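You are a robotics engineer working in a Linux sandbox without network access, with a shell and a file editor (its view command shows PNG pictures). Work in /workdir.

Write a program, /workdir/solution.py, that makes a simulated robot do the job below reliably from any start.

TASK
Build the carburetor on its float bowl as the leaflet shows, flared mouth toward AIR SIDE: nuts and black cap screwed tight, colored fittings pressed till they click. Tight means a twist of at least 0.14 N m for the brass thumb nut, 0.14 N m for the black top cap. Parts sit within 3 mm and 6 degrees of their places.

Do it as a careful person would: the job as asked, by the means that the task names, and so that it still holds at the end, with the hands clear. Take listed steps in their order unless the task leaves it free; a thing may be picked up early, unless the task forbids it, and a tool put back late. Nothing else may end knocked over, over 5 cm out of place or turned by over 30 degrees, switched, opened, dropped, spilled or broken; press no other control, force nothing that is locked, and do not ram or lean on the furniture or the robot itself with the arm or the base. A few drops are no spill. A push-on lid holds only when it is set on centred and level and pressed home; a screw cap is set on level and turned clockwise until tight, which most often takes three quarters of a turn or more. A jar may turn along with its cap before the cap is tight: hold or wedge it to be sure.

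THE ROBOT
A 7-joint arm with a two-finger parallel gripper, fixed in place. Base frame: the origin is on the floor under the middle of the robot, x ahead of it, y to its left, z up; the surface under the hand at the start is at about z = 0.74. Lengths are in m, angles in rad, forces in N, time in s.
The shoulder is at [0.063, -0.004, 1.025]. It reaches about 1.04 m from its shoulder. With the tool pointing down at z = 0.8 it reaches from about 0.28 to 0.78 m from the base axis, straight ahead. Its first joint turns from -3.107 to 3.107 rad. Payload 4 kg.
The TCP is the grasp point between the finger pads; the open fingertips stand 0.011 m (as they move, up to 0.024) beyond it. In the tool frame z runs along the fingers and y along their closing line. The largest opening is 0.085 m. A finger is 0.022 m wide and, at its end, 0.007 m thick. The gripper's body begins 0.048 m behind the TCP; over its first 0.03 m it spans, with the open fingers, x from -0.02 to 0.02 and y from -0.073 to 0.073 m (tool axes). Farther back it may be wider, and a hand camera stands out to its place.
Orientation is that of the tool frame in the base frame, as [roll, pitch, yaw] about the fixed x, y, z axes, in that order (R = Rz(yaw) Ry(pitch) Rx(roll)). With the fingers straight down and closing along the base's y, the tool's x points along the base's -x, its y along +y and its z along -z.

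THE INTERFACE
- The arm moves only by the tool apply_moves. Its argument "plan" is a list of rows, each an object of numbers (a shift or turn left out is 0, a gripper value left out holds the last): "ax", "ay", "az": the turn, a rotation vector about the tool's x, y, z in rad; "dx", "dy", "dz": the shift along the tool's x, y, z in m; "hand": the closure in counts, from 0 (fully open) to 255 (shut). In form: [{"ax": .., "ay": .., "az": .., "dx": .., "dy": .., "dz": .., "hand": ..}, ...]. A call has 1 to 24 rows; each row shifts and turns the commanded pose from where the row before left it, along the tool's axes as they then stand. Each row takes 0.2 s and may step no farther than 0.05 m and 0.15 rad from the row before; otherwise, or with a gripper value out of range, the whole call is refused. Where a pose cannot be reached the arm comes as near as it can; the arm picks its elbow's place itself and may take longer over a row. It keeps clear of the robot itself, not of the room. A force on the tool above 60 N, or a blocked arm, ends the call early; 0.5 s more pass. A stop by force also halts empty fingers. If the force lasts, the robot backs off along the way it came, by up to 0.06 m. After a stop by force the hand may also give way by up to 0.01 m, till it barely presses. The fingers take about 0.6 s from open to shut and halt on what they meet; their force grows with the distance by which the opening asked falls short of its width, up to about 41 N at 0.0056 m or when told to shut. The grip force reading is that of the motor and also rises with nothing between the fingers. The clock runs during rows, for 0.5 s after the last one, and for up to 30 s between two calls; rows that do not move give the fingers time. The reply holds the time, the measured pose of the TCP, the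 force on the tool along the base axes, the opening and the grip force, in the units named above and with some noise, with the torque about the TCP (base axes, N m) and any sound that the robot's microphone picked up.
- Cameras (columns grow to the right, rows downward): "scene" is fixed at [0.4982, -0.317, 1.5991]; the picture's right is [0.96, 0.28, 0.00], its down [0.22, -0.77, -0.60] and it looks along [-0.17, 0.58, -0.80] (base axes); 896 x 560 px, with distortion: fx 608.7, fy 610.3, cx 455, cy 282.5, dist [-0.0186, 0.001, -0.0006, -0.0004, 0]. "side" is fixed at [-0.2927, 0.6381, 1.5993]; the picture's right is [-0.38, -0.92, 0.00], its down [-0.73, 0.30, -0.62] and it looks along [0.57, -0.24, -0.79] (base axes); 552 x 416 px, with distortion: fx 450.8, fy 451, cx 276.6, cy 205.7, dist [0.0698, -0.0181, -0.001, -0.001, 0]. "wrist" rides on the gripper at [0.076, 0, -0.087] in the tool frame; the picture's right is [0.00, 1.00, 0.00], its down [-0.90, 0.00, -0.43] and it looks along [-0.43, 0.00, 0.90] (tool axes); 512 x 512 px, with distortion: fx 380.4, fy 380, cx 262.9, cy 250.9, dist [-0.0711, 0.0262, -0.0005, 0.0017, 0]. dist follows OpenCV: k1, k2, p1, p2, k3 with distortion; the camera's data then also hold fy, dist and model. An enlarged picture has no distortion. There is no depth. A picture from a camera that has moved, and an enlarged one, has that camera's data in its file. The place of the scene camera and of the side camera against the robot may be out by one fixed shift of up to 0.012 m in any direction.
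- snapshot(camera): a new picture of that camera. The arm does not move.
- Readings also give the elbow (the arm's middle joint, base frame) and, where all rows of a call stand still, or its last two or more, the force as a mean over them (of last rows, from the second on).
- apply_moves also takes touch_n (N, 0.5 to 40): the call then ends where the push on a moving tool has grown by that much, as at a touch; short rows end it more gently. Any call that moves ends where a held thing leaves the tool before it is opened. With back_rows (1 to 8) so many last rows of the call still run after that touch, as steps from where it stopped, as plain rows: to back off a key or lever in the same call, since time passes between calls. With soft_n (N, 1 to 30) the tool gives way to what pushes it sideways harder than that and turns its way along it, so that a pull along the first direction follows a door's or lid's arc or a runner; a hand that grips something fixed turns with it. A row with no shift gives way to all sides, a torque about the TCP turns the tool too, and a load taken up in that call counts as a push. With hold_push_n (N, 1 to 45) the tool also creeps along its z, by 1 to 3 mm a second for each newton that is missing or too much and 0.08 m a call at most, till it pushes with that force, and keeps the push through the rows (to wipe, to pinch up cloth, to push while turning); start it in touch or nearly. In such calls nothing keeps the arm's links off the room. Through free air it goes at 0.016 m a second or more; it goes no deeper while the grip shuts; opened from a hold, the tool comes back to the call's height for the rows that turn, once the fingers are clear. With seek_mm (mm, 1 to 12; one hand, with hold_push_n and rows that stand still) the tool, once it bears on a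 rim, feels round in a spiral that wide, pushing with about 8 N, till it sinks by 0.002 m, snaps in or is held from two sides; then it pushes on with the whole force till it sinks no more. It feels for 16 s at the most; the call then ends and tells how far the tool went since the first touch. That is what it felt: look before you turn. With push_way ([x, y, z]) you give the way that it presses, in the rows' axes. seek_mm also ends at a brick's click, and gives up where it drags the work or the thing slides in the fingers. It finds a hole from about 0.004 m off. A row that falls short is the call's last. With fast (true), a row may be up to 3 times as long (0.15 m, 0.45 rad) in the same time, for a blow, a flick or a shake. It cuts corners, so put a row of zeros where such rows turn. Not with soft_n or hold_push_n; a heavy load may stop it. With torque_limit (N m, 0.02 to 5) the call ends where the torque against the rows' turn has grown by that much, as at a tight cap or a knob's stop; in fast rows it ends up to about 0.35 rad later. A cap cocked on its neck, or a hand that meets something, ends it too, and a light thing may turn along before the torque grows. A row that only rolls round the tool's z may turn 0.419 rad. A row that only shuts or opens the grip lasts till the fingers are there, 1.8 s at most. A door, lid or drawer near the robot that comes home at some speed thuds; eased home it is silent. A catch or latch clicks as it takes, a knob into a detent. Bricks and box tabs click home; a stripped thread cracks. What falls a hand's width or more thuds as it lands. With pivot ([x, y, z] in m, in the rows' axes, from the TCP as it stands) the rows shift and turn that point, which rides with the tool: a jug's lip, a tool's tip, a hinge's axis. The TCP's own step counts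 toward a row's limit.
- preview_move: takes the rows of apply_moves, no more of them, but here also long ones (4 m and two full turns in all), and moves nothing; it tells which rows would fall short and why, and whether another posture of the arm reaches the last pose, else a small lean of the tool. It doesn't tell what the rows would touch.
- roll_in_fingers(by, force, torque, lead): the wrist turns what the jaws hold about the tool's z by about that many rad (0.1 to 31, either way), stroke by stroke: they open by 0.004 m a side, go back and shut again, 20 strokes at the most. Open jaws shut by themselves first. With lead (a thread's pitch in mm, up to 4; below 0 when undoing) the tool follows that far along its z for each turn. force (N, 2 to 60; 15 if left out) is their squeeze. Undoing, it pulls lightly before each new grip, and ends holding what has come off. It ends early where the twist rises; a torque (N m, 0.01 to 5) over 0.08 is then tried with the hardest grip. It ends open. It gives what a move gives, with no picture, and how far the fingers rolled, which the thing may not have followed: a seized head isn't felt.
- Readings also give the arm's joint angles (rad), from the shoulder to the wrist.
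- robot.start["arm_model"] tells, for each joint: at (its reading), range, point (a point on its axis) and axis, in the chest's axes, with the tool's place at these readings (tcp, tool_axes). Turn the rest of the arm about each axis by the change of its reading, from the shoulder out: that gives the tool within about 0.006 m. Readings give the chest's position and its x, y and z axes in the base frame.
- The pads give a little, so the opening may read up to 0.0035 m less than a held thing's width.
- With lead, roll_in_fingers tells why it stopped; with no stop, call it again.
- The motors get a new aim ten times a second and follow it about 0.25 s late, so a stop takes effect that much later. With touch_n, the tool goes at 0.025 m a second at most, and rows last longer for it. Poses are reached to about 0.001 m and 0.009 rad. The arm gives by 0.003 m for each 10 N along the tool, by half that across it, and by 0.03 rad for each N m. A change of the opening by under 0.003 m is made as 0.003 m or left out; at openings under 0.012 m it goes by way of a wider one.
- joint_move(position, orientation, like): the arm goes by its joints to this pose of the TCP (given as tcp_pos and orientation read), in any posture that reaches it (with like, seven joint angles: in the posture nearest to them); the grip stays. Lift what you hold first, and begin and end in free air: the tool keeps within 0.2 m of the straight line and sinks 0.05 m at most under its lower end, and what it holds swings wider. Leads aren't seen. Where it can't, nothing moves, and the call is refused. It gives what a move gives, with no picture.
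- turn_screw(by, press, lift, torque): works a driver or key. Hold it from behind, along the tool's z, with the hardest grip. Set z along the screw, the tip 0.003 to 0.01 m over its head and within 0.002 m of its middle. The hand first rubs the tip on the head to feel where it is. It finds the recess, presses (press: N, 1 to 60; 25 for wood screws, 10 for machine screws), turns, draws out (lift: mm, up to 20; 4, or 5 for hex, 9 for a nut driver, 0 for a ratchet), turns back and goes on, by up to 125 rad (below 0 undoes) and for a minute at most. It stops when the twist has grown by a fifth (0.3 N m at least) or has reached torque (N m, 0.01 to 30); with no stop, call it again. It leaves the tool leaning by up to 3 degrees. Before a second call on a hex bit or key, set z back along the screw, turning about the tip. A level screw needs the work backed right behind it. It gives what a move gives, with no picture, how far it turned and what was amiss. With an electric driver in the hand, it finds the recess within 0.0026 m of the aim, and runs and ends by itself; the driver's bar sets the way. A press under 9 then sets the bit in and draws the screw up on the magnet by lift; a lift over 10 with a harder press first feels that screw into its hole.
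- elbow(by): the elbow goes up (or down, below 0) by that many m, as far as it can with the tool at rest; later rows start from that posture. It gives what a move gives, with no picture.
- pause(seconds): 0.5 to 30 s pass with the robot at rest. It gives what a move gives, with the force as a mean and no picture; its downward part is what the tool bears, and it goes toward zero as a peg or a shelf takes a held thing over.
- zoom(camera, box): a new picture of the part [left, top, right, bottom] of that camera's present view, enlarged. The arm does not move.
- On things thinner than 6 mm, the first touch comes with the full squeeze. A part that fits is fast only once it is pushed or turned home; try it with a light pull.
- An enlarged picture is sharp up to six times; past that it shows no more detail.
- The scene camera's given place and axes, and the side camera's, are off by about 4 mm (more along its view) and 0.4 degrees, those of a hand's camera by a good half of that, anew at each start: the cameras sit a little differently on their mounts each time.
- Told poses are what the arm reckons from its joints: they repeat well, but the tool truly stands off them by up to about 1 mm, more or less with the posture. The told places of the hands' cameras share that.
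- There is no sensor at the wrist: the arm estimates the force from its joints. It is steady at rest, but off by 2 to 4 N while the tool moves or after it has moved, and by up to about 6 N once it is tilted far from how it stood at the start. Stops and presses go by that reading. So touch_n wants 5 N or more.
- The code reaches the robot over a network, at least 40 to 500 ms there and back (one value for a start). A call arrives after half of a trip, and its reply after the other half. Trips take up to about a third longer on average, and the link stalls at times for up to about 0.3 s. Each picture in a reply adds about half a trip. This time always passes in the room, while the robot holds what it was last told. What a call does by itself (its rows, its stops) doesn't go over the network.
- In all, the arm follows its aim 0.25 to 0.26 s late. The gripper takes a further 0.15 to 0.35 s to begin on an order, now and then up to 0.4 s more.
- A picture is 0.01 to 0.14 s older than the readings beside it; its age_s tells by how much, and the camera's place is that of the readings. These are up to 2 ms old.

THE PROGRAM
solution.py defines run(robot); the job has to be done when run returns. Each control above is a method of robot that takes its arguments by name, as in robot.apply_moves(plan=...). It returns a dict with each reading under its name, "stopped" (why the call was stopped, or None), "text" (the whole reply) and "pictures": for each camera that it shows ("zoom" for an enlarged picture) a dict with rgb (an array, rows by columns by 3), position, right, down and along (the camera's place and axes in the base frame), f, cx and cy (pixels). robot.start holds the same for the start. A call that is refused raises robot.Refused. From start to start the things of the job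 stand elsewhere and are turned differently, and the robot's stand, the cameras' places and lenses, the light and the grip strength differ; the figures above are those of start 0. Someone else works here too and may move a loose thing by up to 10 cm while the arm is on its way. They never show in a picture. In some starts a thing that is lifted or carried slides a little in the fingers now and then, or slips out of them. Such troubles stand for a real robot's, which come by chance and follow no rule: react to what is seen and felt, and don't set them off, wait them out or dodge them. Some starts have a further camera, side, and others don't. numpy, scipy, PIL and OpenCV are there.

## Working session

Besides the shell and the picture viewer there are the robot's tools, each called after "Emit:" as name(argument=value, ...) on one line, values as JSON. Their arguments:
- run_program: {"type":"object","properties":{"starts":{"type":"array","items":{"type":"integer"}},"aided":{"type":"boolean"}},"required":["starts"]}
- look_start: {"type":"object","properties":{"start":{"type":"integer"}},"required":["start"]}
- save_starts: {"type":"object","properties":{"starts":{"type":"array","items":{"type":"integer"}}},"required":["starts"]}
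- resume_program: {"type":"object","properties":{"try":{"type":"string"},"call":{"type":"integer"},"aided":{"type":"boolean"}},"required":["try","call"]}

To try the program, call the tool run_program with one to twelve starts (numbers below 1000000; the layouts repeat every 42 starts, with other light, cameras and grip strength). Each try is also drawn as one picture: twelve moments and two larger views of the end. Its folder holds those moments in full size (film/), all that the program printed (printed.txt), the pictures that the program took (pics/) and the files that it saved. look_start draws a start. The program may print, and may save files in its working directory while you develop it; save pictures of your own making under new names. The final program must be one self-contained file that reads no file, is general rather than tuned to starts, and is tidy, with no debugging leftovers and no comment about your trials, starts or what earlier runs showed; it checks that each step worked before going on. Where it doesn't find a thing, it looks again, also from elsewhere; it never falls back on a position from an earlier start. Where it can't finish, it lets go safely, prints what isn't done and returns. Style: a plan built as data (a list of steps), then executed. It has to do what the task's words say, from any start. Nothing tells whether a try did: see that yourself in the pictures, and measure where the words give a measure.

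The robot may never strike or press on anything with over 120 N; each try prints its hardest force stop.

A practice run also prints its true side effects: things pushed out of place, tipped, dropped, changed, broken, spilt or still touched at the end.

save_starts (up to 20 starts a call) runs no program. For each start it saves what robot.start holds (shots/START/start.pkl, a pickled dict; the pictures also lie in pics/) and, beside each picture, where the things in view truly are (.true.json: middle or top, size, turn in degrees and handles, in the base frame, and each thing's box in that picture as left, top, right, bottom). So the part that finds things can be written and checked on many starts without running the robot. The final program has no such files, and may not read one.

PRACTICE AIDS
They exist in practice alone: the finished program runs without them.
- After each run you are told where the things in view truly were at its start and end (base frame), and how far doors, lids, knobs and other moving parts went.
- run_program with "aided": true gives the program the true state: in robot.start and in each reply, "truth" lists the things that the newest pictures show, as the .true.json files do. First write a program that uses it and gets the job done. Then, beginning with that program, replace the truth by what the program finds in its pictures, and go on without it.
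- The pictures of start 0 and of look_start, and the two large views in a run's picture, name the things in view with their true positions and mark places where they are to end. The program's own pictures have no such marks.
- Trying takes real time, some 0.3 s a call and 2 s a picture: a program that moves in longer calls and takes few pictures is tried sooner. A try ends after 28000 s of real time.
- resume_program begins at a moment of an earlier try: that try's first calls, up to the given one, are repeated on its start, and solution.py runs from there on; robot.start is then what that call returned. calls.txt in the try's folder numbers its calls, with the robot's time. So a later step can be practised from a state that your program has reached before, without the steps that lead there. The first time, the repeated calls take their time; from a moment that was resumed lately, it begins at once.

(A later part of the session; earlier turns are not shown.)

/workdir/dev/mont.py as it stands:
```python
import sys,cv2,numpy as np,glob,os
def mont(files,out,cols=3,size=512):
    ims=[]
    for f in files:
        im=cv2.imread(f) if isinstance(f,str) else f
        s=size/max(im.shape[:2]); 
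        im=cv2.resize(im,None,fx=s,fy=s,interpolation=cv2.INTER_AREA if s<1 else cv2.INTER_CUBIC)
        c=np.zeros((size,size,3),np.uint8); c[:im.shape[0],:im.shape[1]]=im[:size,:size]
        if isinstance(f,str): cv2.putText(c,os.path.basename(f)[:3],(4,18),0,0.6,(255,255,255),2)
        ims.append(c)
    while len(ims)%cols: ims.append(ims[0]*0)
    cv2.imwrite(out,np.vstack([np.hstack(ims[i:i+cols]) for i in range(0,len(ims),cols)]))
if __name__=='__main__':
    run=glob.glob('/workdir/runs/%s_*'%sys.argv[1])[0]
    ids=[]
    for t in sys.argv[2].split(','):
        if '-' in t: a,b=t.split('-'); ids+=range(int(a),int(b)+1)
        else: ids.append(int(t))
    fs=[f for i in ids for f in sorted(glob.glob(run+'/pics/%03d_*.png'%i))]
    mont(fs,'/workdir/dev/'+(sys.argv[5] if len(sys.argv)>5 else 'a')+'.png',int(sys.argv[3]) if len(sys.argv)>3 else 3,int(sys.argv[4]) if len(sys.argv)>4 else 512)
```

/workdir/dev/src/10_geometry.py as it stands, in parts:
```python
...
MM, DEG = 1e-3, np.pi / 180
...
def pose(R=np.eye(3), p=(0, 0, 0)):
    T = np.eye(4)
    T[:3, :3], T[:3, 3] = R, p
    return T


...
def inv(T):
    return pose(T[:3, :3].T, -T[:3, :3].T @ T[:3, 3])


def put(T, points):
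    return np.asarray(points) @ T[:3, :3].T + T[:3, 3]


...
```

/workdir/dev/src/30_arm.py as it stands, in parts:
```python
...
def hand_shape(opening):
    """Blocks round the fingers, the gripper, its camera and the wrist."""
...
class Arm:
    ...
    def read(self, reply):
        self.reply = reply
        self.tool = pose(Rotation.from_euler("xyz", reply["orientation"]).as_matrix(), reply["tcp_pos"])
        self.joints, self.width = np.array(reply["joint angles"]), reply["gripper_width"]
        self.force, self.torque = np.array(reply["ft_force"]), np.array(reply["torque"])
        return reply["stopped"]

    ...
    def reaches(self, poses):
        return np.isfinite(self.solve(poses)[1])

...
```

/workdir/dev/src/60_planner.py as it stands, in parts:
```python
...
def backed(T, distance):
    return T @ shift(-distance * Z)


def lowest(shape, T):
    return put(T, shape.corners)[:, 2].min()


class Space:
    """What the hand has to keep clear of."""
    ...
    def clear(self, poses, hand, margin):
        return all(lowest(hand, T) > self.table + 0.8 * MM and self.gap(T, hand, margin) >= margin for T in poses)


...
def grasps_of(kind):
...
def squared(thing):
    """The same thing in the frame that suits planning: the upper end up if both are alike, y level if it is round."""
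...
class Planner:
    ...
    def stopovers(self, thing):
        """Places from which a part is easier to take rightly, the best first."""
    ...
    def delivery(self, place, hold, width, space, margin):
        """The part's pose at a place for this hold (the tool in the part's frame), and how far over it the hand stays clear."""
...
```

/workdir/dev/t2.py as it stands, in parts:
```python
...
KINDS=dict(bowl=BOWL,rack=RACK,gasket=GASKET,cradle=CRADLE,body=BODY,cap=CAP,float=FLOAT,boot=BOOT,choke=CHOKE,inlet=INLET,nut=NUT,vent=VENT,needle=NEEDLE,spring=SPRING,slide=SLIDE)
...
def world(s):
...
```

```bash
cd /workdir; cat dev/src/60_planner.py dev/t2.py dev/lib.py
```

```text
# ------------------------------------------------------- grasps and free ways

HOVER, SPARE = 65 * MM, 11 * MM
MARGINS = (5 * MM, 2.5 * MM, 0.8 * MM)


def raised(T, height):
    return shift(height * Z) @ T


def backed(T, distance):
    return T @ shift(-distance * Z)


def lowest(shape, T):
    return put(T, shape.corners)[:, 2].min()


class Space:
    """What the hand has to keep clear of."""

    def __init__(self, scene, without=None):
        self.table = scene.table
        skins = [put(thing.pose, thing.kind.shape.skin) for thing in scene.others(without)]
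        self.points = np.vstack([scene.clutter, *skins]).astype(np.float32)

    def gap(self, T, hand, enough):
        """The least distance between the hand at this pose and the things, up to enough."""
        corners = put(T, hand.corners)
        low, high = (corners.min(0) - enough).astype(np.float32), (corners.max(0) + enough).astype(np.float32)
        near = self.points[self.points[:, 2] > low[2]]
        for k in (0, 1):
            near = near[(near[:, k] > low[k]) & (near[:, k] < high[k])]
        near = put(inv(T), near)
        near = near[((near > hand.corners.min(0) - enough) & (near < hand.corners.max(0) + enough)).all(1)]
        for low, high, _ in hand.blocks if len(near) else ():
            enough = min(enough, norm(np.maximum(np.maximum(low - near, near - high), 0)).min())
        return enough

    def clear(self, poses, hand, margin):
        return all(lowest(hand, T) > self.table + 0.8 * MM and self.gap(T, hand, margin) >= margin for T in poses)


@dataclass
class Grasp:
    """The tool's pose in a part's frame. Grasps with the same key differ by a turn about a round part's axis only."""
    pose: np.ndarray
    width: float
    lean: float
    cost: float
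    key: tuple


@cache
def grasps_of(kind):
    grasps = []
    for grip in kind.grips:
        first, last = grip.zone
        stretch = np.linspace(first, last, 41)
        lines = [level(k * 15 * DEG) for k in range(24)] if grip.across is None else [grip.across, -grip.across]
        for lean, height, past in product(range(-180, 180, 15), np.arange(first - 3, last + 4, 2.0), (0, 3, 6)):
            sin, cos = np.sin(lean * DEG), np.cos(lean * DEG)
            if past and abs(sin) < 0.6:
                continue
            behind_tip, aside = (stretch - height) * cos + past, (stretch - height) * sin
            covered = (behind_tip > 1.2) & (behind_tip < 36) & (abs(aside) < 10)
            bite = covered.mean() * (last - first)
            if bite < 0.5 * grip.bite or bite > grip.bite + 12:
                continue
            cost = 1.5 * max(1 - bite / grip.bite, 0) + 0.03 * max(bite - grip.bite, 0) + 0.3 * (grip is not kind.grips[0])
            cost += 0.5 * max(1 - behind_tip[covered].mean() / 4, 0)
            if abs(sin) > 0.6:
                cost += 0.02 * abs(stretch[covered].mean() - np.clip(kind.shape.middle[2] / MM, first, last))
            for number, line in enumerate(lines):
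                along = sin * np.cross(line, Z) - cos * Z
                point = height * MM * Z + (past * MM - fingertip(grip.width * MM)) * along
                key = (grip.width, lean, height, past, number if kind.sides == 1 else 0)
                grasps.append(Grasp(pose(np.c_[np.cross(line, along), line, along], point), grip.width * MM, abs(lean), cost, key))
    return sorted(grasps, key=lambda grasp: grasp.cost)


def squared(thing):
    """The same thing in the frame that suits planning: the upper end up if both are alike, y level if it is round."""
    T, kind = thing.pose, thing.kind
    if kind.reversible and T[2, 2] < -0.3:
        T = reversed_pose(kind, T)
    if kind.sides == 0 and abs(T[2, 2]) < 0.9:
        side = unit(np.cross(Z, T[:3, 2]))
        T = pose(np.c_[np.cross(side, T[:3, 2]), side, T[:3, 2]], T[:3, 3])
    return T


def reversed_pose(kind, T):
    return T @ shift(2 * kind.shape.middle[2] * Z) @ turned(X, np.pi)


@dataclass
class Place:
    """Poses that would all do for a part, how far over them it first meets something, and may be let go."""
    poses: np.ndarray
    entry: float = 0
    drop: float = 0
    lean: float = 180
    screwed: bool = False


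class Planner:
    def __init__(self, arm, scene):
        self.arm, self.scene = arm, scene

    def seat(self, step):
        seat = self.scene.the(step.onto).pose @ shift(np.array(step.seat) * MM)
        count = step.kind.sides or 24
        poses = np.array([seat @ turned(Z, 2 * np.pi * k / count) for k in range(count)])
        return Place(poses, step.entry * MM, step.drop * MM, step.lean, step.way == "screw")

    def free_spots(self, thing):
        """Roomy spots on the table at an easy reach, the best first."""
        spots = self.scene.top[self.scene.on_table(self.scene.top, 0.06)]
        spots = spots[abs(norm((spots - self.arm.shoulder)[:, :2]) - 0.5) < 0.13]
        room = cKDTree(Space(self.scene, thing).points[:, :2]).query(spots[:, :2])[0]
        easy = abs(norm((spots - self.arm.shoulder)[:, :2]) - 0.5)
        merit = np.minimum(room, 0.11) - 0.2 * easy - 0.04 * norm(spots - thing.middle)
        chosen = []
        for spot, free in zip(spots[np.argsort(-merit)], room[np.argsort(-merit)]):
            if free > thing.kind.shape.reach + 0.015 and all(norm(spot - other) > 0.08 for other in chosen):
                chosen.append(np.r_[spot[:2], self.scene.table])
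        return chosen[:3]

    def stopovers(self, thing):
        """Places from which a part is easier to take rightly, the best first."""
        kind, spots, rack = thing.kind, self.free_spots(thing), self.scene.the(RACK)
        around = [turned(Z, k * 15 * DEG) for k in range(24)]
        if kind.peg and rack:
            for number in (1, 2, 3) if kind.peg < 20 else (0,):
                hole = self.scene.hole(number)
                if all(norm((other.middle - hole)[:2]) > 15 * MM for other in self.scene.things if other is not rack):
                    yield Place(np.array([shift(hole - kind.peg * MM * Z) @ T for T in around]), kind.peg * MM, 0.5 * kind.peg * MM)
        if UPRIGHT in kind.tilts:
            for spot in spots:
                yield Place(np.array([shift(spot) @ T @ kind.rests[0] for T in around]))
        for rest, spot in product([rest for rest in kind.rests if abs(rest[2, 2]) < 0.5], spots):
            inward = self.arm.outward(spot) + np.pi - heading_of(rest[:3, 2])
            poses = [shift(spot) @ turned(Z, inward + aside * DEG) @ rest for aside in (0, -20, 20)]
            if kind.sides == 0:
                poses = [T @ roll for T in poses for roll in around]
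            yield Place(np.array(poses))

    def arc(self, T, width, space, margin, rise=0.0):
        """The longest free turn of the hand about its own axis here: its first pose and its angle."""
        middle = T @ turned(Z, self.arm.solve(T)[0][0, 6])
        angles = np.arange(-150, 151, 10) * DEG
        hand = hand_shape(width + 7 * MM)
        poses = [middle @ turned(Z, angle) for angle in angles]
        free = [reached and space.clear([P], hand, margin) and self.arm.reaches(raised(P, rise))[0]
                for P, reached in zip(poses, self.arm.reaches(poses))]
        runs = [run for run, in ndimage.find_objects(ndimage.label(free)[0])]
        if not runs:
            return T, 0
        run = max(runs, key=lambda run: run.stop - run.start)
        return poses[run.start], angles[run.stop - 1] - angles[run.start]

    def delivery(self, place, hold, width, space, margin):
        """The part's pose at a place for this hold (the tool in the part's frame), and how far over it the hand stays clear."""
        tools = place.poses @ hold
        over = np.array([raised(T, place.entry + 15 * MM) for T in tools])
        cost = self.arm.solve(tools)[1] + self.arm.solve(over)[1] + np.where(tools[:, 2, 2] < -0.3, 0, np.inf)
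        hand = hand_shape(width + 7 * MM)
        if place.screwed and np.isfinite(cost.min()):
            first, angle = self.arc(tools[cost.argmin()], width, space, margin, place.entry + 15 * MM)
            return (first @ inv(hold), 0) if angle > 35 * DEG else None
        for k in np.argsort(cost)[:np.isfinite(cost).sum()]:
            if space.clear([raised(tools[k], place.drop), over[k], backed(over[k], 30 * MM)], hand, margin):
                height = place.drop
                while height > 0 and space.clear([raised(tools[k], max(height - MM, 0))], hand, min(margin, 1.5 * MM)):
                    height = max(height - MM, 0)
                return place.poses[k], height
        return None

    def way_out(self, thing, T):
        """The tool's poses that take a gripped part off its rest."""
        racked = thing.kind.peg and thing.pose[2, 2] > 0.9
        up = raised(T, (thing.kind.peg * bool(racked) + 10) * MM)
        return [up, backed(up, 35 * MM)]

    def grasp(self, thing, places, shunned=()):
        """The best grasp with which a part can be taken and brought to one of the places, and that place."""
        frames = [squared(thing)]
        if thing.kind.reversible and abs(frames[0][2, 2]) < 0.3:
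            frames.append(squared(Thing(thing.kind, reversed_pose(thing.kind, frames[0]))))
        options = [(frame, grasp) for frame in frames for grasp in grasps_of(thing.kind)]
        tools = np.array([frame @ grasp.pose for frame, grasp in options])
        kept = np.flatnonzero((tools[:, 2, 2] < -0.4) & (abs(tools[:, 2, 1]) < 0.52))
        tools, lean = tools[kept], np.arccos(-tools[kept, 2, 2].clip(-1, 1))
        cost = np.array([options[k][1].cost for k in kept]) + 0.5 * lean ** 2 + 2.5 * abs(tools[:, 2, 1])
        cost += self.arm.solve(tools)[1]
        cost[~self.arm.reaches(tools @ shift(-HOVER * Z))] = np.inf
        around, without = Space(self.scene), Space(self.scene, thing)

        @cache
        def takes(k, margin):
            width = options[kept[k]][1].width
            out, hand = self.way_out(thing, tools[k]), hand_shape(width + SPARE)
            return (lowest(hand_shape(width), tools[k]) > self.scene.table + 0.8 * MM and self.arm.reaches(out).all()
                    and without.clear([backed(tools[k], back * HOVER) for back in (0, 0.25, 0.6, 1)] + out, hand, margin)
                    and around.clear([tools[k]], hand, 0.8 * MM))

        for place in places:
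            for margin in MARGINS:
                delivered = {}
                for k in np.argsort(cost)[:np.isfinite(cost).sum()]:
                    frame, grasp = options[kept[k]]
                    if grasp.lean > place.lean or delivered.get(grasp.key) is False or not takes(k, margin):
                        continue
                    if any(norm(T[:3, 3] - tools[k][:3, 3]) < 0.01 and between(T[:3, 0], tools[k][:3, 0]) < 0.4 for T in shunned):
                        continue
                    delivered[grasp.key] = self.delivery(place, grasp.pose, grasp.width, without, min(margin, 2 * MM)) is not None
                    if delivered[grasp.key]:
                        thing.pose = frame
                        return grasp, place
        raise Trouble(f"no free way to take the {thing.kind.name}")

    def route(self, goal, hand, held):
        """Poses to go by, joint by joint, so as to come to the goal without touching anything."""
        arm, space = self.arm, Space(self.scene, held)
        ends = [space.gap(T, hand, 0.03) for T in (arm.aim, goal)]

        def lifted(T, height, radius):
            T = raised(T, max(self.scene.table + height - lowest(hand, T), 0))
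            inward = -level(arm.outward(T[:3, 3]))
            T = shift(inward * max(norm((T[:3, 3] - arm.shoulder)[:2]) - radius, 0)) @ T
            return next((P for P in (shift(inward * k * 0.02) @ T for k in range(20)) if arm.reaches(P)[0]), T)

        def passes(way, margin):
            joints, costs = arm.solve([arm.aim] + way)
            if not np.isfinite(costs[1:]).all():
                return False
            for a, b in zip(joints, joints[1:]):
                for t in np.linspace(0, 1, 3 + int(abs(b - a) @ (40, 40, 0, 30, 15, 15, 7)))[1:]:
                    T = arm.forward(a + (b - a) * t)
                    near = [0.6 * gap + 0.15 * norm((T - end)[:3, 3]) for gap, end in zip(ends, (arm.aim, goal))]
                    if not space.clear([T], hand, min(margin, *near)):
                        return False
            return True

        short = norm((goal - arm.aim)[:2, 3]) < 0.1 or min(lowest(hand, arm.aim), lowest(hand, goal)) > self.scene.table + 0.09
        ways = [[goal]] if short else []
        for height, radius in ((0.1, 1), (0.16, 1), (0.16, 0.45), (0.22, 1), (0.22, 0.45), (0.36, 1), (0.36, 0.45)):
            way = [lifted(arm.aim, height, radius), lifted(goal, height, radius), goal]
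            ways.append([T for T, same in zip(way, (arm.aim, goal, None)) if same is None or norm((T - same)[:3, 3]) > 5 * MM])
        for margin, way in product((0.02, 0.008, 0.002), ways):
            if passes(way, margin):
                return way
        raise Trouble("no free way for the hand")
"offline planning over all saved layouts, with true places and boxes for the stands"
from d5 import *
import time
KINDS=dict(bowl=BOWL,rack=RACK,gasket=GASKET,cradle=CRADLE,body=BODY,cap=CAP,float=FLOAT,boot=BOOT,choke=CHOKE,inlet=INLET,nut=NUT,vent=VENT,needle=NEEDLE,spring=SPRING,slide=SLIDE)
class Fake:
    def __init__(s,st): s.start=st
def world(s):
    st=pickle.load(open(f'/workdir/shots/{s}/start.pkl','rb')); arm=Arm(Fake(st)); S=Scene(); S.table=.739
    for k,sh,T in scene(s,[]):
        if k in('bowl','rack'): T=raised(T,-.001)
        if k=='bowl': B=T
        if k in('nut','choke','boot','float','cap','slide','spring','body'): T=raised(T,S.table-lowest(sh,T))
        S.things.append(Thing(KINDS[k],T,1,k not in('bowl','rack','cradle')))
    S.top=put(B,grid(np.arange(-.52,.52,.02),np.arange(-.31,.5,.02),[0]))
    F=[View(st['pictures'][c]) for c in ('scene','side')]
    right=grid(np.arange(.025,.46,.01),np.arange(.11,.16,.01),np.arange(0.005,.34,.01))
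    # left stand: front edge from the scene picture
    v=F[0]; top=S.top; v.tone=S.find_table([v]); S.top=top
    g=grid(np.arange(-.5,.02,.01),np.arange(.04,.3,.01),[0]); l=(v.tint-v.tone); white=(l[...,0]>.12)&(l[...,2]>.1); white=cv2.morphologyEx(cv2.morphologyEx(white.astype(np.uint8),cv2.MORPH_OPEN,np.ones((3,3))),cv2.MORPH_CLOSE,np.ones((7,7)))
    w=v.sample(white,v.pixels(put(B,g))).reshape(52,-1); lab,n=ndimage.label(ndimage.binary_opening(w,np.ones((3,3)))); w=lab==1+np.bincount(lab.ravel())[1:].argmax(); P=g[w.ravel()]
    xs=np.arange(-.4,-.12,.01); fr=np.array([P[abs(P[:,0]-x)<.015,1].min() if (abs(P[:,0]-x)<.015).any() else np.nan for x in xs]); ok=np.isfinite(fr)
    from scipy.stats import theilslopes
    a,b=theilslopes(fr[ok],xs[ok])[:2]; ang=np.arctan(a); c=np.array([-.255,.215,0]); d=(a*c[0]+b-c[1])*np.cos(ang)-.008
    left=grid(np.arange(-.22,.22,.01),np.arange(0,.15,.01),np.arange(0.005,.34,.01)); left=left[(left[:,2]<.06+left[:,1]*3)&(left[:,2]>-.02+left[:,1]*3)|(abs(left[:,0])>.205)&(left[:,2]<.06+left[:,1]*3)]
    left=put(pose(spin(Z,ang),c),left+(0,d,0))
    S.clutter=put(B,np.vstack([left,right])); return arm,S,ang,d
if __name__=='__main__':
  for s in map(int,sys.argv[1:]):
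    arm,S,ang,d=world(s); P=Planner(arm,S); out=[]; t0=time.time()
    for step in PLAN:
        th=next(t for t in S.things if t.kind is step.kind and t.loose); seat=P.seat(step); txt=step.kind.name.split()[-1][:5]
        for it in range(4):
            try:
                import itertools
                g,pl=P.grasp(th,itertools.chain([seat],P.stopovers(th)))
            except Trouble as e: txt+=' FAIL'; th.pose=seat.poses[0]; break
            tool=th.pose@g.pose; txt+=' %d'%round(between(tool[:3,2],-Z)/DEG)+('r%d'%round(abs(tool[2,1])/DEG) if abs(tool[2,1])>.1 else '')
            T,h=P.delivery(pl,g.pose,g.width,Space(S,th),.8*MM); th.pose=T
            if pl is seat:
                if h: txt+='h%.0f'%(h/MM)
                if pl.screwed: txt+='a%.0f'%(P.arc(T@g.pose,g.width,Space(S,th),2*MM)[1]/DEG)
                break
            txt+='U' if T[2,2]>.9 else 'L'
        else: txt+=' LOOP'
        th.loose=False; out.append(txt)
    print(s,'%.0f %.3f'%(ang/DEG,d),'|'.join(out),'%.0fs'%(time.time()-t0),flush=True)
import glob,pickle,sys
sys.path.insert(0,'/workdir/dev')
exec('\n'.join(open(f).read() for f in sorted(glob.glob('/workdir/dev/src/*.py'))))
from mont import mont
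np.set_printoptions(precision=3,suppress=True,linewidth=180)
def toolof(r): return pose(Rotation.from_euler('xyz',r['orientation']).as_matrix(),r['tcp_pos'])
def overlay(v,sh,T,col=(255,0,255),im=None,scale=1.5):
    if im is None: im=cv2.resize(v.rgb[:,:,::-1],None,fx=scale,fy=scale,interpolation=cv2.INTER_CUBIC)
    P,D=sh.edges(put(inv(T),v.pose[:3,3]))
    for u in v.pixels(put(T,P)):
        if np.abs(u).max()<3000: cv2.circle(im,tuple((((u+.5)*scale-.5)*16).astype(int)),20,col,-1,cv2.LINE_AA,4)
    return im
```

```bash
cd /workdir; cat dev/t1.py dev/d3.py dev/d5.py dev/mont.py dev/exp/data1.py; cat solution.py | head -50; ls runs/011_start2 runs/011_start2/pics | head -30; ls start0/pics; cat shots/0/pics/000_scene.true.json | head -80
```

```text
from d5 import *
import time
KINDS=dict(bowl=BOWL,rack=RACK,gasket=GASKET,cradle=CRADLE,body=BODY,cap=CAP,float=FLOAT,boot=BOOT,choke=CHOKE,inlet=INLET,nut=NUT,vent=VENT,needle=NEEDLE,spring=SPRING,slide=SLIDE)
for run in sys.argv[1:]:
    s=int(run.split('start')[1])
    if run.startswith('011'): D=load(run); V=D['survey']; F=D['fixed']
    else: V=[filview(f) for f in sorted(glob.glob(f'/workdir/runs/{run}/pics/*wrist.png'))[1:]]; F=[]
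    th=scene(s,V); S=Scene(); S.table=.739
    st=pickle.load(open(f'/workdir/shots/{s}/start.pkl','rb')); F+=[View(st['pictures'][c]) for c in ('scene','side')]
    for v in F: v.tone=S.find_table([v])
    S.find_table(F); top=S.top
    tone=S.find_table(V); S.top=np.vstack([top,S.top])
    for v in V: v.tone=tone
    print(run,len(V))
    for k,K in KINDS.items():
        for n in range(2 if k in('float','nut') else 1):
            t0=time.time(); c=S.spot(K,V,S.things)
            if not c: print(k,'NONE'); continue
            t=c[0]; t.pose,m=fit(K.shape,t.pose,V,(4,4,.5,0,0,8),reaches=(4,3,2,1.5),screens=[(o.kind.shape,o.pose) for o in S.things if norm(o.middle-t.middle)<.2]); S.things.append(t)
            e=min(((t.middle-put(T,sh.middle),T) for kk,sh,T in th if kk==k),key=lambda x:norm(x[0])); ang=between(t.pose[:3,2],e[1][:3,2]) if not K.sides else between(t.pose[:3,0],e[1][:3,0])
            rival=[x.score for x in c if norm(x.middle-t.middle)>.02 ][:1]; alt=[x.score for x in c if norm(x.middle-t.middle)<.02 and between(x.pose[:3,2],t.pose[:3,2])>.5][:1]
            print(' %-7s %.2f rival %s alt %s met %.2f'%(k,t.score,np.round(rival,2),np.round(alt,2),m),np.round(e[0]*1000,1),'%.0f'%(ang/DEG),'%.1fs'%(time.time()-t0))
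    t0=time.time(); S.carve([(v,6*MM) for v in V]+[(v,20*MM) for v in F]); print('carve',len(S.clutter),time.time()-t0)
    B=th[0][2]; P=put(inv(B),S.clutter); im=np.zeros((500,700,3),np.uint8)
    for p in put(inv(B),S.top): cv2.circle(im,(int(350+p[0]*500),int(300-p[1]*500)),1,(0,70,0),-1)
    for p in P[np.argsort(P[:,2])]: cv2.circle(im,(int(350+p[0]*500),int(300-p[1]*500)),3,[int(x) for x in cv2.applyColorMap(np.uint8([[p[2]/.34*255]]),cv2.COLORMAP_JET)[0,0]],-1)
    for t in S.things:
        for p in put(inv(B)@t.pose,t.kind.shape.skin): im[int(np.clip(300-p[1]*500,0,499)),int(np.clip(350+p[0]*500,0,699))]=255
    globals().setdefault('ims',[]).append(im)
cv2.imwrite('a.png',np.hstack(ims))
from lib import *
NAMES={'float':'float','gasket':'gasket','body':'body','spring':'spring','slide':'slide','needle':'needle','nut':'nut','top cap':'cap','boot':'boot','choke':'choke','vent':'vent','inlet':'inlet'}
def kind_of(t): return next((v for k,v in NAMES.items() if k in t['name']),None)
NOM=pose(np.array([[0,1,0],[-0.9024,0,-0.4309],[-0.4309,0,0.9024]]).T,(.076,0,-.0865))
def mkview(r,err=np.zeros(6)):
    v=View(list(r['pictures'].values())[0]); v.pose=v.told@twist(err); v.tool=v.told@inv(NOM); v.blind|=v.draw(hand_shape(.085),v.tool)>0; return v
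def load(run):
    D=pickle.load(open(f'/workdir/runs/{run}/log.pkl','rb')); P=[(t,r) for t,n,k,r in D['log'] if 'pictures' in r and r['pictures']]
    V=[mkview(r) for t,r in P if t=='bowl']; err=np.zeros(6); sh=bowl_shape()
    B,m=fit(sh,D['B'],V,(5,5,3,0,0,3),reaches=(5,4,3,2,1.5,1,1,.7,.5,.5),mount=err)
    S={}
    for t,r in P:
        if isinstance(t,tuple): S.setdefault((t[0],tuple(t[1]['centre'])),(t[1],[]))[1].append(mkview(r,err))
    D.update(bowl=B,err=err,met=m,bviews=V,sets=[(k[0],t,v) for k,(t,v) in S.items()],survey=[mkview(r,err) for t,r in P if t=='survey'],fixed=[View(list(r['pictures'].values())[0]) for t,r in P if t=='fixed'])
    return D
def truthT(k,t,sh,dz=0):
    R=spin(Z,t['yaw']*DEG)@spin(Y,t['tilt']*DEG if t['tilt']>10 else 0)
    return pose(R,np.array(t['centre'])+dz*Z-R@(sh.middle*(1,0,1)+(0,sh.middle[1],0)))
if __name__=='__main__':
    ims=[]
    for run in sys.argv[1:]:
        D=load(run); print(D['bowl'][:3,3],D['err']*1000,D['met'])
        for k,t,V in D['sets']:
            sh=globals()[k+'_shape'](); T0=truthT(k,t,sh,D['bowl'][2,3]-.74); best=None
            for a in (range(0,360,30) if t['tilt']>10 else (0,)):
                c=put(T0,sh.middle); T=shift(c)@turned(Z,a*DEG)@shift(-c)@T0
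                T,m=fit(sh,T,V,(2,2,1,1,1,15),reaches=(3,3,2,2,1.5,1,.7,.5,.5))
                if best is None or m>best[1]: best=T,m,a
            T,m,a=best; print(k,len(V),'met %.2f'%m,a,(put(T,sh.middle)-t['centre'])*1000,'tilt %.1f'%(between(T[:3,2],Z)/DEG),t['yaw'],'%.1f'%(heading_of(T[:3,2] if t['tilt']>10 else T[:3,0])/DEG))
            ims+=[overlay(v,sh,T) for v in V[:2]]
    mont(ims[:15],'/workdir/dev/a.png',5,400); mont(ims[15:30],'/workdir/dev/b.png',5,400)
from d3 import *
import json
from truth import truth
from ortho import bowlT
def filview(f):
    j=json.load(open(f[:-4]+'.json')); j['rgb']=cv2.imread(f)[:,:,::-1].copy(); v=View(j)
    v.tool=v.told@inv(NOM); v.blind|=v.draw(hand_shape(.085),v.tool)>0; return v
def scene(s,V):
    "true things fitted to the views"
    B=bowlT(s); out=[('bowl',bowl_shape(),B),('rack',rack_shape(),B@shift((.255,0,0)))]
    for t in truth(s):
        k=kind_of(t)
        if k is None: continue
        sh=globals()[k+'_shape'](); T=truthT(k,t,sh,-.001); c=put(T,sh.middle)
        if k in('nut','choke'): T=shift(c)@turned(Z,{'nut':180,'choke':280}[k]*DEG)@shift(-c)@T
        out.append((k,sh,T))
        if k=='gasket': out.append(('cradle',cradle_shape(),T@shift((0,0,-.014))))
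    return out
def feats(v):
    l=np.log(v.smooth+10); return np.dstack([l[...,0]-l[...,1],l[...,2]-l[...,1],l[...,1]])
if __name__=='__main__':
    S={}
    for run in ('011_start29','011_start2','010_start17','010_start22','010_start3','010_start20','010_start9'):
        s=int(run.split('start')[1])
        if run.startswith('011'):
            D=load(run); V=D['survey']+[v for k,t,Vs in D['sets'] for v in Vs]
        else: V=[filview(f) for f in sorted(glob.glob(f'/workdir/runs/{run}/pics/*wrist.png'))[1:]]
        th=scene(s,V); B=th[0][2]; F=[feats(v) for v in V]; L=[]
        for v in V:
            lab=np.zeros(v.blind.shape,np.uint8); names=['none','table']
            v.paint(lab,put(B,grid((-.5,.48),(-.29,.08),[0])),1) if v.focal<400 else lab.fill(0)
            pieces=[(put(T,c),(k,col)) for k,sh,T in th for c,col in sh.solids]
            for c,n in sorted(pieces,key=lambda p:-v.depth(p[0]).mean()+.05*(p[1][0]=='needle')*0):
                if v.depth(c).min()<.02: continue
                if n not in names: names.append(n)
                v.paint(lab,c,names.index(n))
            lab[v.blind>0]=0; L.append((lab,names))
        ref=np.median(np.vstack([f[l==1] for f,(l,n) in zip(F,L)]),0)
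        for v,f,(l,names) in zip(V,F,L):
            for i,n in enumerate(names[1:],1):
                m=cv2.erode((l==i).astype(np.uint8),np.ones((2*(5 if v.focal>400 or i==1 else 2)+1,)*2))>0
                x=f[m]-ref
                if len(x): S.setdefault(n,[]).append(x[np.random.randint(len(x),size=min(len(x),3000 if i==1 else 200))])
    ims=[]
    for n,x in S.items():
        x=np.vstack(x); print(n,len(x),*[np.round(np.percentile(x[:,j],[1,10,50,90,99]),2) for j in range(3)])
        im=np.full((300,300,3),255,np.uint8); 
        for k in np.arange(-2,2.1,.5): cv2.line(im,(int(130+k*80),0),(int(130+k*80),300),(200,)*3 if k else (0,0,0)); cv2.line(im,(0,int(110-k*80)),(300,int(110-k*80)),(200,)*3 if k else (0,0,0))
        u=np.clip((130+x[:,0]*80).astype(int),0,299); w=np.clip((110-x[:,1]*80).astype(int),0,299)
        im[w,u]=cv2.applyColorMap(np.clip((x[:,2]+2)/2.8*255,0,255).astype(np.uint8)[:,None],cv2.COLORMAP_JET)[:,0]; cv2.putText(im,str(n),(4,290),0,.5,(0,0,0),1); ims.append(im)
    mont(ims,'a.png',6,300); pickle.dump(S,open('colours.pkl','wb'))
import sys,cv2,numpy as np,glob,os
def mont(files,out,cols=3,size=512):
    ims=[]
    for f in files:
        im=cv2.imread(f) if isinstance(f,str) else f
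        s=size/max(im.shape[:2]); 
        im=cv2.resize(im,None,fx=s,fy=s,interpolation=cv2.INTER_AREA if s<1 else cv2.INTER_CUBIC)
        c=np.zeros((size,size,3),np.uint8); c[:im.shape[0],:im.shape[1]]=im[:size,:size]
        if isinstance(f,str): cv2.putText(c,os.path.basename(f)[:3],(4,18),0,0.6,(255,255,255),2)
        ims.append(c)
    while len(ims)%cols: ims.append(ims[0]*0)
    cv2.imwrite(out,np.vstack([np.hstack(ims[i:i+cols]) for i in range(0,len(ims),cols)]))
if __name__=='__main__':
    run=glob.glob('/workdir/runs/%s_*'%sys.argv[1])[0]
    ids=[]
    for t in sys.argv[2].split(','):
        if '-' in t: a,b=t.split('-'); ids+=range(int(a),int(b)+1)
        else: ids.append(int(t))
    fs=[f for i in ids for f in sorted(glob.glob(run+'/pics/%03d_*.png'%i))]
    mont(fs,'/workdir/dev/'+(sys.argv[5] if len(sys.argv)>5 else 'a')+'.png',int(sys.argv[3]) if len(sys.argv)>3 else 3,int(sys.argv[4]) if len(sys.argv)>4 else 512)

import pickle
NAMES={'float':'float','gasket':'gasket','body':'body','slide':'slide','needle':'needle','spring':'spring','nut':'nut','top cap':'cap','boot':'boot','choke':'choke','vent':'vent','inlet':'inlet'}
def kind_of(t):
    return next((v for k,v in NAMES.items() if k in t['name'] and not (k=='slide' and 'spring' in t['name'])),None)
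class Tap:
    def __init__(s,robot): s.r=robot; s.log=[]; s.start=robot.start; s.Refused=robot.Refused; s.truth={}; s.tag=''; s.see(robot.start)
    def see(s,r):
        for t in r.get('truth') or []:
            if kind_of(t): s.truth[(t['name'],tuple(np.round(t['centre'],2)))]=t
    def __getattr__(s,n):
        def call(**kw):
            r=getattr(s.r,n)(**kw); s.see(r); s.log.append((s.tag,n,kw,{k:v for k,v in r.items() if k!='truth'})); return r
        return call
def run(robot):
    tap=Tap(robot); arm=Arm(tap); cam=Camera(arm); f=open('out.txt','w')
    def go(T):
        q,c=arm.solve(T)
        if not np.isfinite(c[0]): print('unreachable',str(tap.tag)[:10],file=f); return False
        n=1+int(max(norm(T[:3,3]-arm.aim[:3,3])/.035,between(T[:3,2],arm.aim[:3,2])/.1,between(T[:3,0],arm.aim[:3,0])/.1))
        q0=arm.solve(arm.aim)[0][0]
        path=[arm.forward(q0+(q[0]-q0)*(k+1)/n) for k in range(n)]
        P=[];a=arm.aim
        for p in path: P+=straight(a,p); a=p
        st=arm.follow(P)
        print(str(tap.tag)[:10],st,'dq',np.round(arm.joints-q[0],2),'err',np.round(untwist(inv(T)@arm.tool)*1000,1),file=f)
        return True
    v=View(robot.start['pictures']['scene']); im=v.rgb.astype(float)+8
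    g=grid(np.arange(-1,1,.01),np.arange(-1,1,.01),[0.74]); g=g[norm(g[:,:2])<0.9]
    green=(im[...,1]>1.05*im[...,0])&(im[...,1]>im[...,2]); g=g[v.sample(green,v.pixels(g),False)]; az=heading_of(g.mean(0))
    T=cam.gaze(level(az)*.55+.74*Z,az,.445,.5); print('jump',arm.jump(T),arm.joints,file=f)
    tap.tag='survey'
    for d,r,lean in [(0,.55,.445),(-25,.55,.445),(-50,.55,.445),(-40,.8,.75),(-15,.8,.75),(15,.8,.75),(40,.8,.75),(50,.55,.445),(25,.55,.445)]:
        h=az+d*DEG
        if go(cam.gaze(level(h)*r+.74*Z,h,lean,.5 if r<.6 else .55)): cam.look()
    tap.tag='fixed'
    for c in ('scene','side'):
        if c in robot.start['pictures']: tap.snapshot(camera=c)
    G={kind_of(t):t for t in tap.truth.values()}
    n=np.array(G['needle']['centre'][:2]); u=unit(np.array(G['inlet']['centre'][:2])-n); y=np.round(heading_of(u)/(45*DEG))*45*DEG
    B=pose(spin(Z,y),np.r_[n,.74]-.167*level(y))
    stands=put(B,grid(np.arange(-.55,.5,.02),np.arange(.11,.3,.02),np.arange(0,.28,.02)))
    def clear(T):
        P=put(inv(T),stands)
        return min(norm(np.maximum(np.maximum(lo-P,P-hi),0)).min() for lo,hi,_ in hand_shape(.085).blocks)>.005
    def views(c,dist,pts,wish):
        o=arm.outward(c)
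        for dh,lean in wish:
            for k in (0,1,2,3):
                T=cam.gaze(c,o+dh,lean+.2*k,dist+.03*k)
                if arm.reaches(T)[0] and clear(T) and T[2,3]>.85: break
            else: continue
            if norm(T[:3,3]-arm.aim[:3,3])>.1:
                a=arm.aim.copy(); a[2,3]=1.03; a[:2,3]*=min(1,.55/norm(a[:2,3])); go(a)
                a=T.copy(); a[2,3]=1.03; a[:2,3]*=min(1,.55/norm(a[:2,3])); go(a)
            go(T); cam.look(pts)
    tap.tag='bowl'
    views(put(B,(0,0,.04)),.25,put(B,bowl_shape().corners),[(0,.445),(1.4,.1),(2.6,0),(-2.6,0),(-1.4,.1),(0,.7)])
    done=[]
    for t in sorted(tap.truth.values(),key=lambda t:heading_of(t['centre'])):
        c=np.array(t['centre']); 
        if any(norm(c-d)<.015 for d in done): continue
        done.append(c); tap.tag=(kind_of(t),t)
        r=max(t['size'])/2+.004
        views(c,.21 if r<.05 else .26,c+r*np.r_[np.eye(3),-np.eye(3)],[(-2,0),(0,.3),(2,0)])
    pickle.dump(dict(start={k:v for k,v in robot.start.items()},log=tap.log,truth=list(tap.truth.values()),B=B),open('log.pkl','wb'))
"""Builds the carburetor on its float bowl, step by step as the leaflet shows.

The parts are found by colour and outline in the hand camera's pictures and
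measured by fitting their edges. Each is gripped, stood upright if need be,
measured again in the fingers, and then set in, pressed or screwed home.
Shapes are given in mm; everything else is in m, rad and N.
"""
from dataclasses import dataclass, field
from functools import cached_property
from itertools import product

import cv2
import numpy as np
from scipy import ndimage
from scipy.spatial.transform import Rotation

MM, DEG = 1e-3, np.pi / 180
X, Y, Z = np.eye(3)


class Trouble(Exception):
    """Something did not go as it should."""


# ---------------------------------------------------------------- geometry

def norm(v):
    return np.linalg.norm(v, axis=-1)


def unit(v):
    return np.asarray(v, float) / (norm(v)[..., None] + 1e-12)


def wrap(angle):
    return (angle + np.pi) % (2 * np.pi) - np.pi


def between(u, v):
    return np.arccos(np.clip((unit(u) * unit(v)).sum(-1), -1, 1))


def spin(axis, angle):
    return Rotation.from_rotvec(np.asarray(angle, float)[..., None] * axis).as_matrix()


def pose(R=np.eye(3), p=(0, 0, 0)):
    T = np.eye(4)
    T[:3, :3], T[:3, 3] = R, p
    return T
runs/011_start2:
calls.txt
film
film.png
log.pkl
out.txt
pics
printed.txt
solution.py

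runs/011_start2/pics:
000_scene.json
000_scene.png
000_side.json
000_side.png
000_wrist.json
000_wrist.png
004_wrist.json
004_wrist.png
006_wrist.json
006_wrist.png
009_wrist.json
009_wrist.png
011_wrist.json
011_wrist.png
014_wrist.json
014_wrist.png
016_wrist.json
016_wrist.png
019_wrist.json
000_scene.json
000_scene.png
000_side.json
000_side.png
000_wrist.json
000_wrist.png
{"time_s": 0.0, "things": [{"name": "black float", "centre": [0.199, 0.536, 0.752], "size": [0.024, 0.042, 0.024], "yaw": -26.0, "tilt": 0, "foot_top_z": [0.74, 0.764], "box": [419, 159, 442, 183]}, {"name": "black float", "centre": [0.05, 0.708, 0.752], "size": [0.024, 0.042, 0.024], "yaw": -46.0, "tilt": 0, "foot_top_z": [0.74, 0.764], "box": [378, 97, 401, 116]}, {"name": "green bowl gasket", "centre": [0.071, 0.537, 0.755], "size": [0.15, 0.056, 0.003], "yaw": -45.0, "tilt": 0, "foot_top_z": [0.754, 0.757], "box": [352, 134, 391, 182]}, {"name": "carburetor body", "centre": [0.216, 0.371, 0.779], "size": [0.15, 0.096, 0.078], "yaw": -81.0, "tilt": 0, "foot_top_z": [0.74, 0.818], "box": [385, 201, 440, 269]}, {"name": "throttle slide", "centre": [0.566, 0.161, 0.769], "size": [0.032, 0.032, 0.058], "yaw": 58.0, "tilt": 0, "foot_top_z": [0.74, 0.798], "box": [573, 354, 600, 390]}, {"name": "brass jet needle", "centre": [0.553, 0.298, 0.778], "size": [0.01, 0.01, 0.066], "yaw": -45.0, "tilt": 2, "foot_top_z": [0.745, 0.811], "box": [589, 282, 598, 301]}, {"name": "slide spring", "centre": [0.381, 0.256, 0.752], "size": [0.021, 0.021, 0.024], "yaw": 115.0, "tilt": 0, "foot_top_z": [0.74, 0.764], "box": [478, 293, 490, 311]}, {"name": "brass thumb nut", "centre": [0.269, 0.567, 0.751], "size": [0.022, 0.022, 0.03], "yaw": 107.0, "tilt": 90, "foot_top_z": [0.74, 0.762], "box": [463, 160, 474, 177]},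 {"name": "brass thumb nut", "centre": [0.182, 0.668, 0.751], "size": [0.022, 0.022, 0.03], "yaw": -107.0, "tilt": 90, "foot_top_z": [0.74, 0.762], "box": [434, 120, 445, 136]}, {"name": "black top cap", "centre": [0.617, 0.038, 0.758], "size": [0.048, 0.048, 0.036], "yaw": -176.0, "tilt": 0, "foot_top_z": [0.74, 0.775], "box": [587, 441, 624, 480]}, {"name": "red cable boot", "centre": [0.482, 0.135, 0.748], "size": [0.016, 0.016, 0.027], "yaw": -155.0, "tilt": 90, "foot_top_z": [0.74, 0.756], "box": [518, 373, 537, 385]}, {"name": "blue choke plunger", "centre": [0.341, 0.217, 0.748], "size": [0.016, 0.016, 0.026], "yaw": -100.0, "tilt": 92, "foot_top_z": [0.738, 0.757], "box": [447, 311, 463, 321]}, {"name": "yellow vent cap", "centre": [0.636, 0.212, 0.773], "size": [0.017, 0.017, 0.025], "yaw": -45.0, "tilt": 0, "foot_top_z": [0.761, 0.786], "box": [631, 344, 644, 358]}, {"name": "white fuel inlet", "centre": [0.679, 0.17, 0.779], "size": [0.014, 0.014, 0.036], "yaw": -45.0, "tilt": 0, "foot_top_z": [0.761, 0.797], "box": [657, 375, 668, 389]}]}
```

View /workdir/start0/pics/000_scene.png

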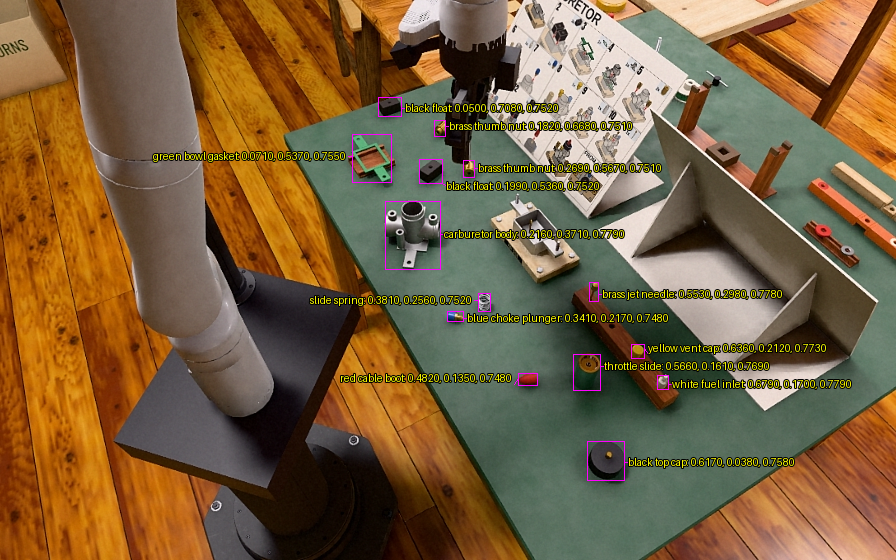

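```bash
cd /workdir/dev; python3 - <<'E'
import re
p='src/60_planner.py'; s=open(p).read()
s=s.replace("np.arange(first - 3, last + 4, 2.0), (0, 3, 6)):","np.arange(first - 5, last + 6, 2.0), (-3, -1.5, 0, 3, 6)):")
open(p,'w').write(s)
E
time python3 t2.py 0 1 2 3 4 5
```

```text
0 0 -0.093 float 0h16|float 0h16|gaske 0|body 0|nut 30U 0a100|nut 0L 33r15U 0a90|inlet 0|plung 13L 2L 2L 2L LOOP|cap 0|slide 0h19|needl 0h10|sprin 0|cap 0a300|boot 0L 0L 0L 0L LOOP 30s
1 6 -0.062 float 0h16|float 0h16|gaske 0|body 0|nut 30U 0a100|nut 30U 0a90|inlet 0|plung FAIL|cap 0|slide 0h19|needl 0h10|sprin 15U 0|cap 0a300|boot 0L 0L 0L 0L LOOP 24s
2 4 -0.102 float 0h16|float 0h16|gaske 0|body 0|nut FAIL|nut 0L 33r15U 0a90|inlet 0|plung 32U 0h4|cap 0|slide 15U 0h19|needl 0h10|sprin 15U 0|cap 0a300|boot FAIL 13s
3 5 -0.050 float 0h16|float 0h16|gaske 0|body 0|nut 0L 33r15U 0a90|nut 30U 0a90|inlet 15|plung FAIL|cap 0|slide 0h19|needl 0h10|sprin 0|cap 0a300|boot 0L 0L 0L 0L LOOP 21s
4 9 -0.071 float 0h16|float 0h16|gaske 0|body 0|nut 30U 0a90|nut 33r15U 0a90|inlet 0|plung 2L 2L 2L 2L LOOP|cap 0|slide 0h19|needl 0h10|sprin 0|cap 15U 0a300|boot 0L 0L 0L 0L LOOP 22s
5 2 -0.143 float 0h16|float 30U 0h16|gaske 0|body 0|nut 0L 0L 0L 0L LOOP|nut 30U 0a90|inlet 0|plung FAIL|cap 0|slide 0h19|needl 0h10|sprin 0|cap 0a300|boot 0L 0L 0L 0L LOOP 29s
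real	2m20.925s
user	2m20.129s
sys	0m0.203s
```

```bash
cd /workdir/dev; cat > t3.py <<'E'
from t2 import *
s=int(sys.argv[1]); K=KINDS[sys.argv[2]]
arm,S,ang,d=world(s); P=Planner(arm,S)
th=next(t for t in S.things if t.kind is K)
if len(sys.argv)>3:
    pl=[p for p in P.stopovers(th) if abs(p.poses[0][2,2])<.5][0]; th.pose=pl.poses[0]
print(th.middle, put(inv(S.things[0].pose),th.middle), put(inv(S.things[0].pose),th.pose[:3,2]+S.things[0].pose[:3,3]))
fr=squared(th); sp=Space(S,th); ar=Space(S)
pl=next(P.stopovers(th))
from collections import Counter
C=Counter()
for g in grasps_of(K):
    T=fr@g.pose
    if T[2,2]>-.4 or abs(T[2,1])>.52: continue
    h=hand_shape(g.width+SPARE)
    r='reach' if not arm.reaches([T,backed(T,HOVER)]).all() else 'table' if lowest(hand_shape(g.width),T)<S.table+.8*MM else 'clut' if not sp.clear([T,backed(T,HOVER)],h,.8*MM) else 'self' if not ar.clear([T],h,.8*MM) else 'ok' if g.lean>70 else 'deliv' if P.delivery(pl,g.pose,g.width,sp,.8*MM) is None else 'OK'
    C[(g.lean,r)]+=1
print(sorted(C.items()))
E
python3 t3.py 0 boot 1; python3 t3.py 0 choke 1;python3 t3.py 1 choke; python3 t3.py 2 boot; python3 t3.py 2 nut;  python3 t3.py 3 choke; python3 t3.py 5 choke
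```

```text
[0.484 0.041 0.747] [ 0.3   -0.23   0.008] [-0.635 -0.772  0.   ]
[((30, 'reach'), 80), ((45, 'reach'), 430), ((60, 'reach'), 360), ((75, 'clut'), 24), ((75, 'reach'), 64), ((75, 'table'), 232), ((90, 'clut'), 56), ((90, 'ok'), 28), ((90, 'reach'), 28), ((90, 'table'), 168), ((105, 'clut'), 24), ((105, 'ok'), 18), ((105, 'reach'), 32), ((105, 'table'), 246), ((120, 'ok'), 13), ((120, 'reach'), 36), ((120, 'table'), 311), ((135, 'reach'), 430), ((150, 'reach'), 80)]
[0.484 0.013 0.747] [ 0.32  -0.25   0.008] [-0.684 -0.728 -0.035]
[((30, 'reach'), 60), ((45, 'reach'), 330), ((60, 'reach'), 310), ((75, 'clut'), 16), ((75, 'reach'), 52), ((75, 'table'), 192), ((90, 'clut'), 20), ((90, 'ok'), 24), ((90, 'reach'), 24), ((90, 'table'), 172), ((105, 'clut'), 16), ((105, 'ok'), 14), ((105, 'reach'), 26), ((105, 'table'), 204), ((120, 'ok'), 10), ((120, 'reach'), 31), ((120, 'table'), 269), ((135, 'clut'), 9), ((135, 'reach'), 217), ((135, 'table'), 104), ((150, 'reach'), 60)]
[0.633 0.34  0.747] [0.094 0.087 0.008] [ 0.754  0.656 -0.035]
[((30, 'reach'), 60), ((45, 'reach'), 330), ((60, 'reach'), 310), ((75, 'clut'), 8), ((75, 'reach'), 204), ((75, 'table'), 48), ((90, 'clut'), 58), ((90, 'reach'), 120), ((90, 'table'), 62), ((105, 'clut'), 44), ((105, 'reach'), 50), ((105, 'table'), 166), ((120, 'clut'), 20), ((120, 'reach'), 124), ((120, 'table'), 166), ((135, 'clut'), 18), ((135, 'reach'), 132), ((135, 'table'), 180), ((150, 'reach'), 48), ((150, 'table'), 12)]
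[0.479 0.576 0.747] [-0.032  0.145  0.008] [-0.259 -0.966  0.   ]
[((30, 'reach'), 80), ((45, 'reach'), 258), ((45, 'table'), 172), ((60, 'clut'), 26), ((60, 'reach'), 144), ((60, 'table'), 190), ((75, 'clut'), 59), ((75, 'reach'), 71), ((75, 'table'), 190), ((90, 'clut'), 62), ((90, 'reach'), 164), ((90, 'table'), 54), ((105, 'reach'), 320), ((120, 'reach'), 360), ((135, 'reach'), 430), ((150, 'reach'), 80)]
[0.316 0.434 0.75 ] [-0.047 -0.071  0.011] [ 0.559 -0.829  0.   ]
[((30, 'reach'), 100), ((45, 'reach'), 530), ((60, 'OK'), 3), ((60, 'clut'), 6), ((60, 'deliv'), 3), ((60, 'reach'), 252), ((60, 'table'), 156), ((75, 'clut'), 12), ((75, 'ok'), 38), ((75, 'reach'), 62), ((75, 'table'), 168), ((90, 'clut'), 37), ((90, 'ok'), 68), ((90, 'reach'), 30), ((90, 'table'), 165), ((105, 'clut'), 26), ((105, 'ok'), 32), ((105, 'reach'), 29), ((105, 'table'), 203), ((120, 'clut'), 56), ((120, 'ok'), 5), ((120, 'reach'), 171), ((120, 'table'), 178), ((135, 'reach'), 490), ((150, 'reach'), 90)]
[0.815 0.203 0.747] [0.419 0.019 0.008] [-0.984  0.174 -0.035]
[((30, 'reach'), 36), ((30, 'table'), 24), ((45, 'reach'), 198), ((45, 'table'), 132), ((60, 'reach'), 186), ((60, 'table'), 124), ((75, 'clut'), 8), ((75, 'reach'), 156), ((75, 'table'), 96), ((90, 'clut'), 10), ((90, 'reach'), 144), ((90, 'table'), 86), ((105, 'clut'), 2), ((105, 'reach'), 202), ((105, 'table'), 56), ((120, 'reach'), 252), ((120, 'table'), 58), ((135, 'reach'), 330), ((150, 'reach'), 60)]
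[ 0.623 -0.162  0.747] [0.149 0.072 0.008] [-0.996 -0.087 -0.035]
[((30, 'reach'), 6), ((30, 'table'), 54), ((45, 'clut'), 18), ((45, 'reach'), 66), ((45, 'table'), 246), ((60, 'clut'), 20), ((60, 'reach'), 62), ((60, 'table'), 228), ((75, 'clut'), 44), ((75, 'reach'), 104), ((75, 'table'), 112), ((90, 'clut'), 68), ((90, 'reach'), 96), ((90, 'table'), 76), ((105, 'clut'), 44), ((105, 'reach'), 78), ((105, 'table'), 138), ((120, 'clut'), 20), ((120, 'reach'), 155), ((120, 'table'), 135), ((135, 'clut'), 18), ((135, 'reach'), 165), ((135, 'table'), 147), ((150, 'reach'), 54), ((150, 'table'), 6)]
```

```bash
cd /workdir/dev; python3 - <<'E'
import cv2,numpy as np
from mont import mont
import glob
fs=sorted(glob.glob('/workdir/runs/011_start2/pics/*wrist.png'))
mont([fs[i] for i in (1,4,5,6,7)]+['/workdir/shots/2/pics/000_scene.png'],'a.png',3,560)
E
```

```text
(no output)
```

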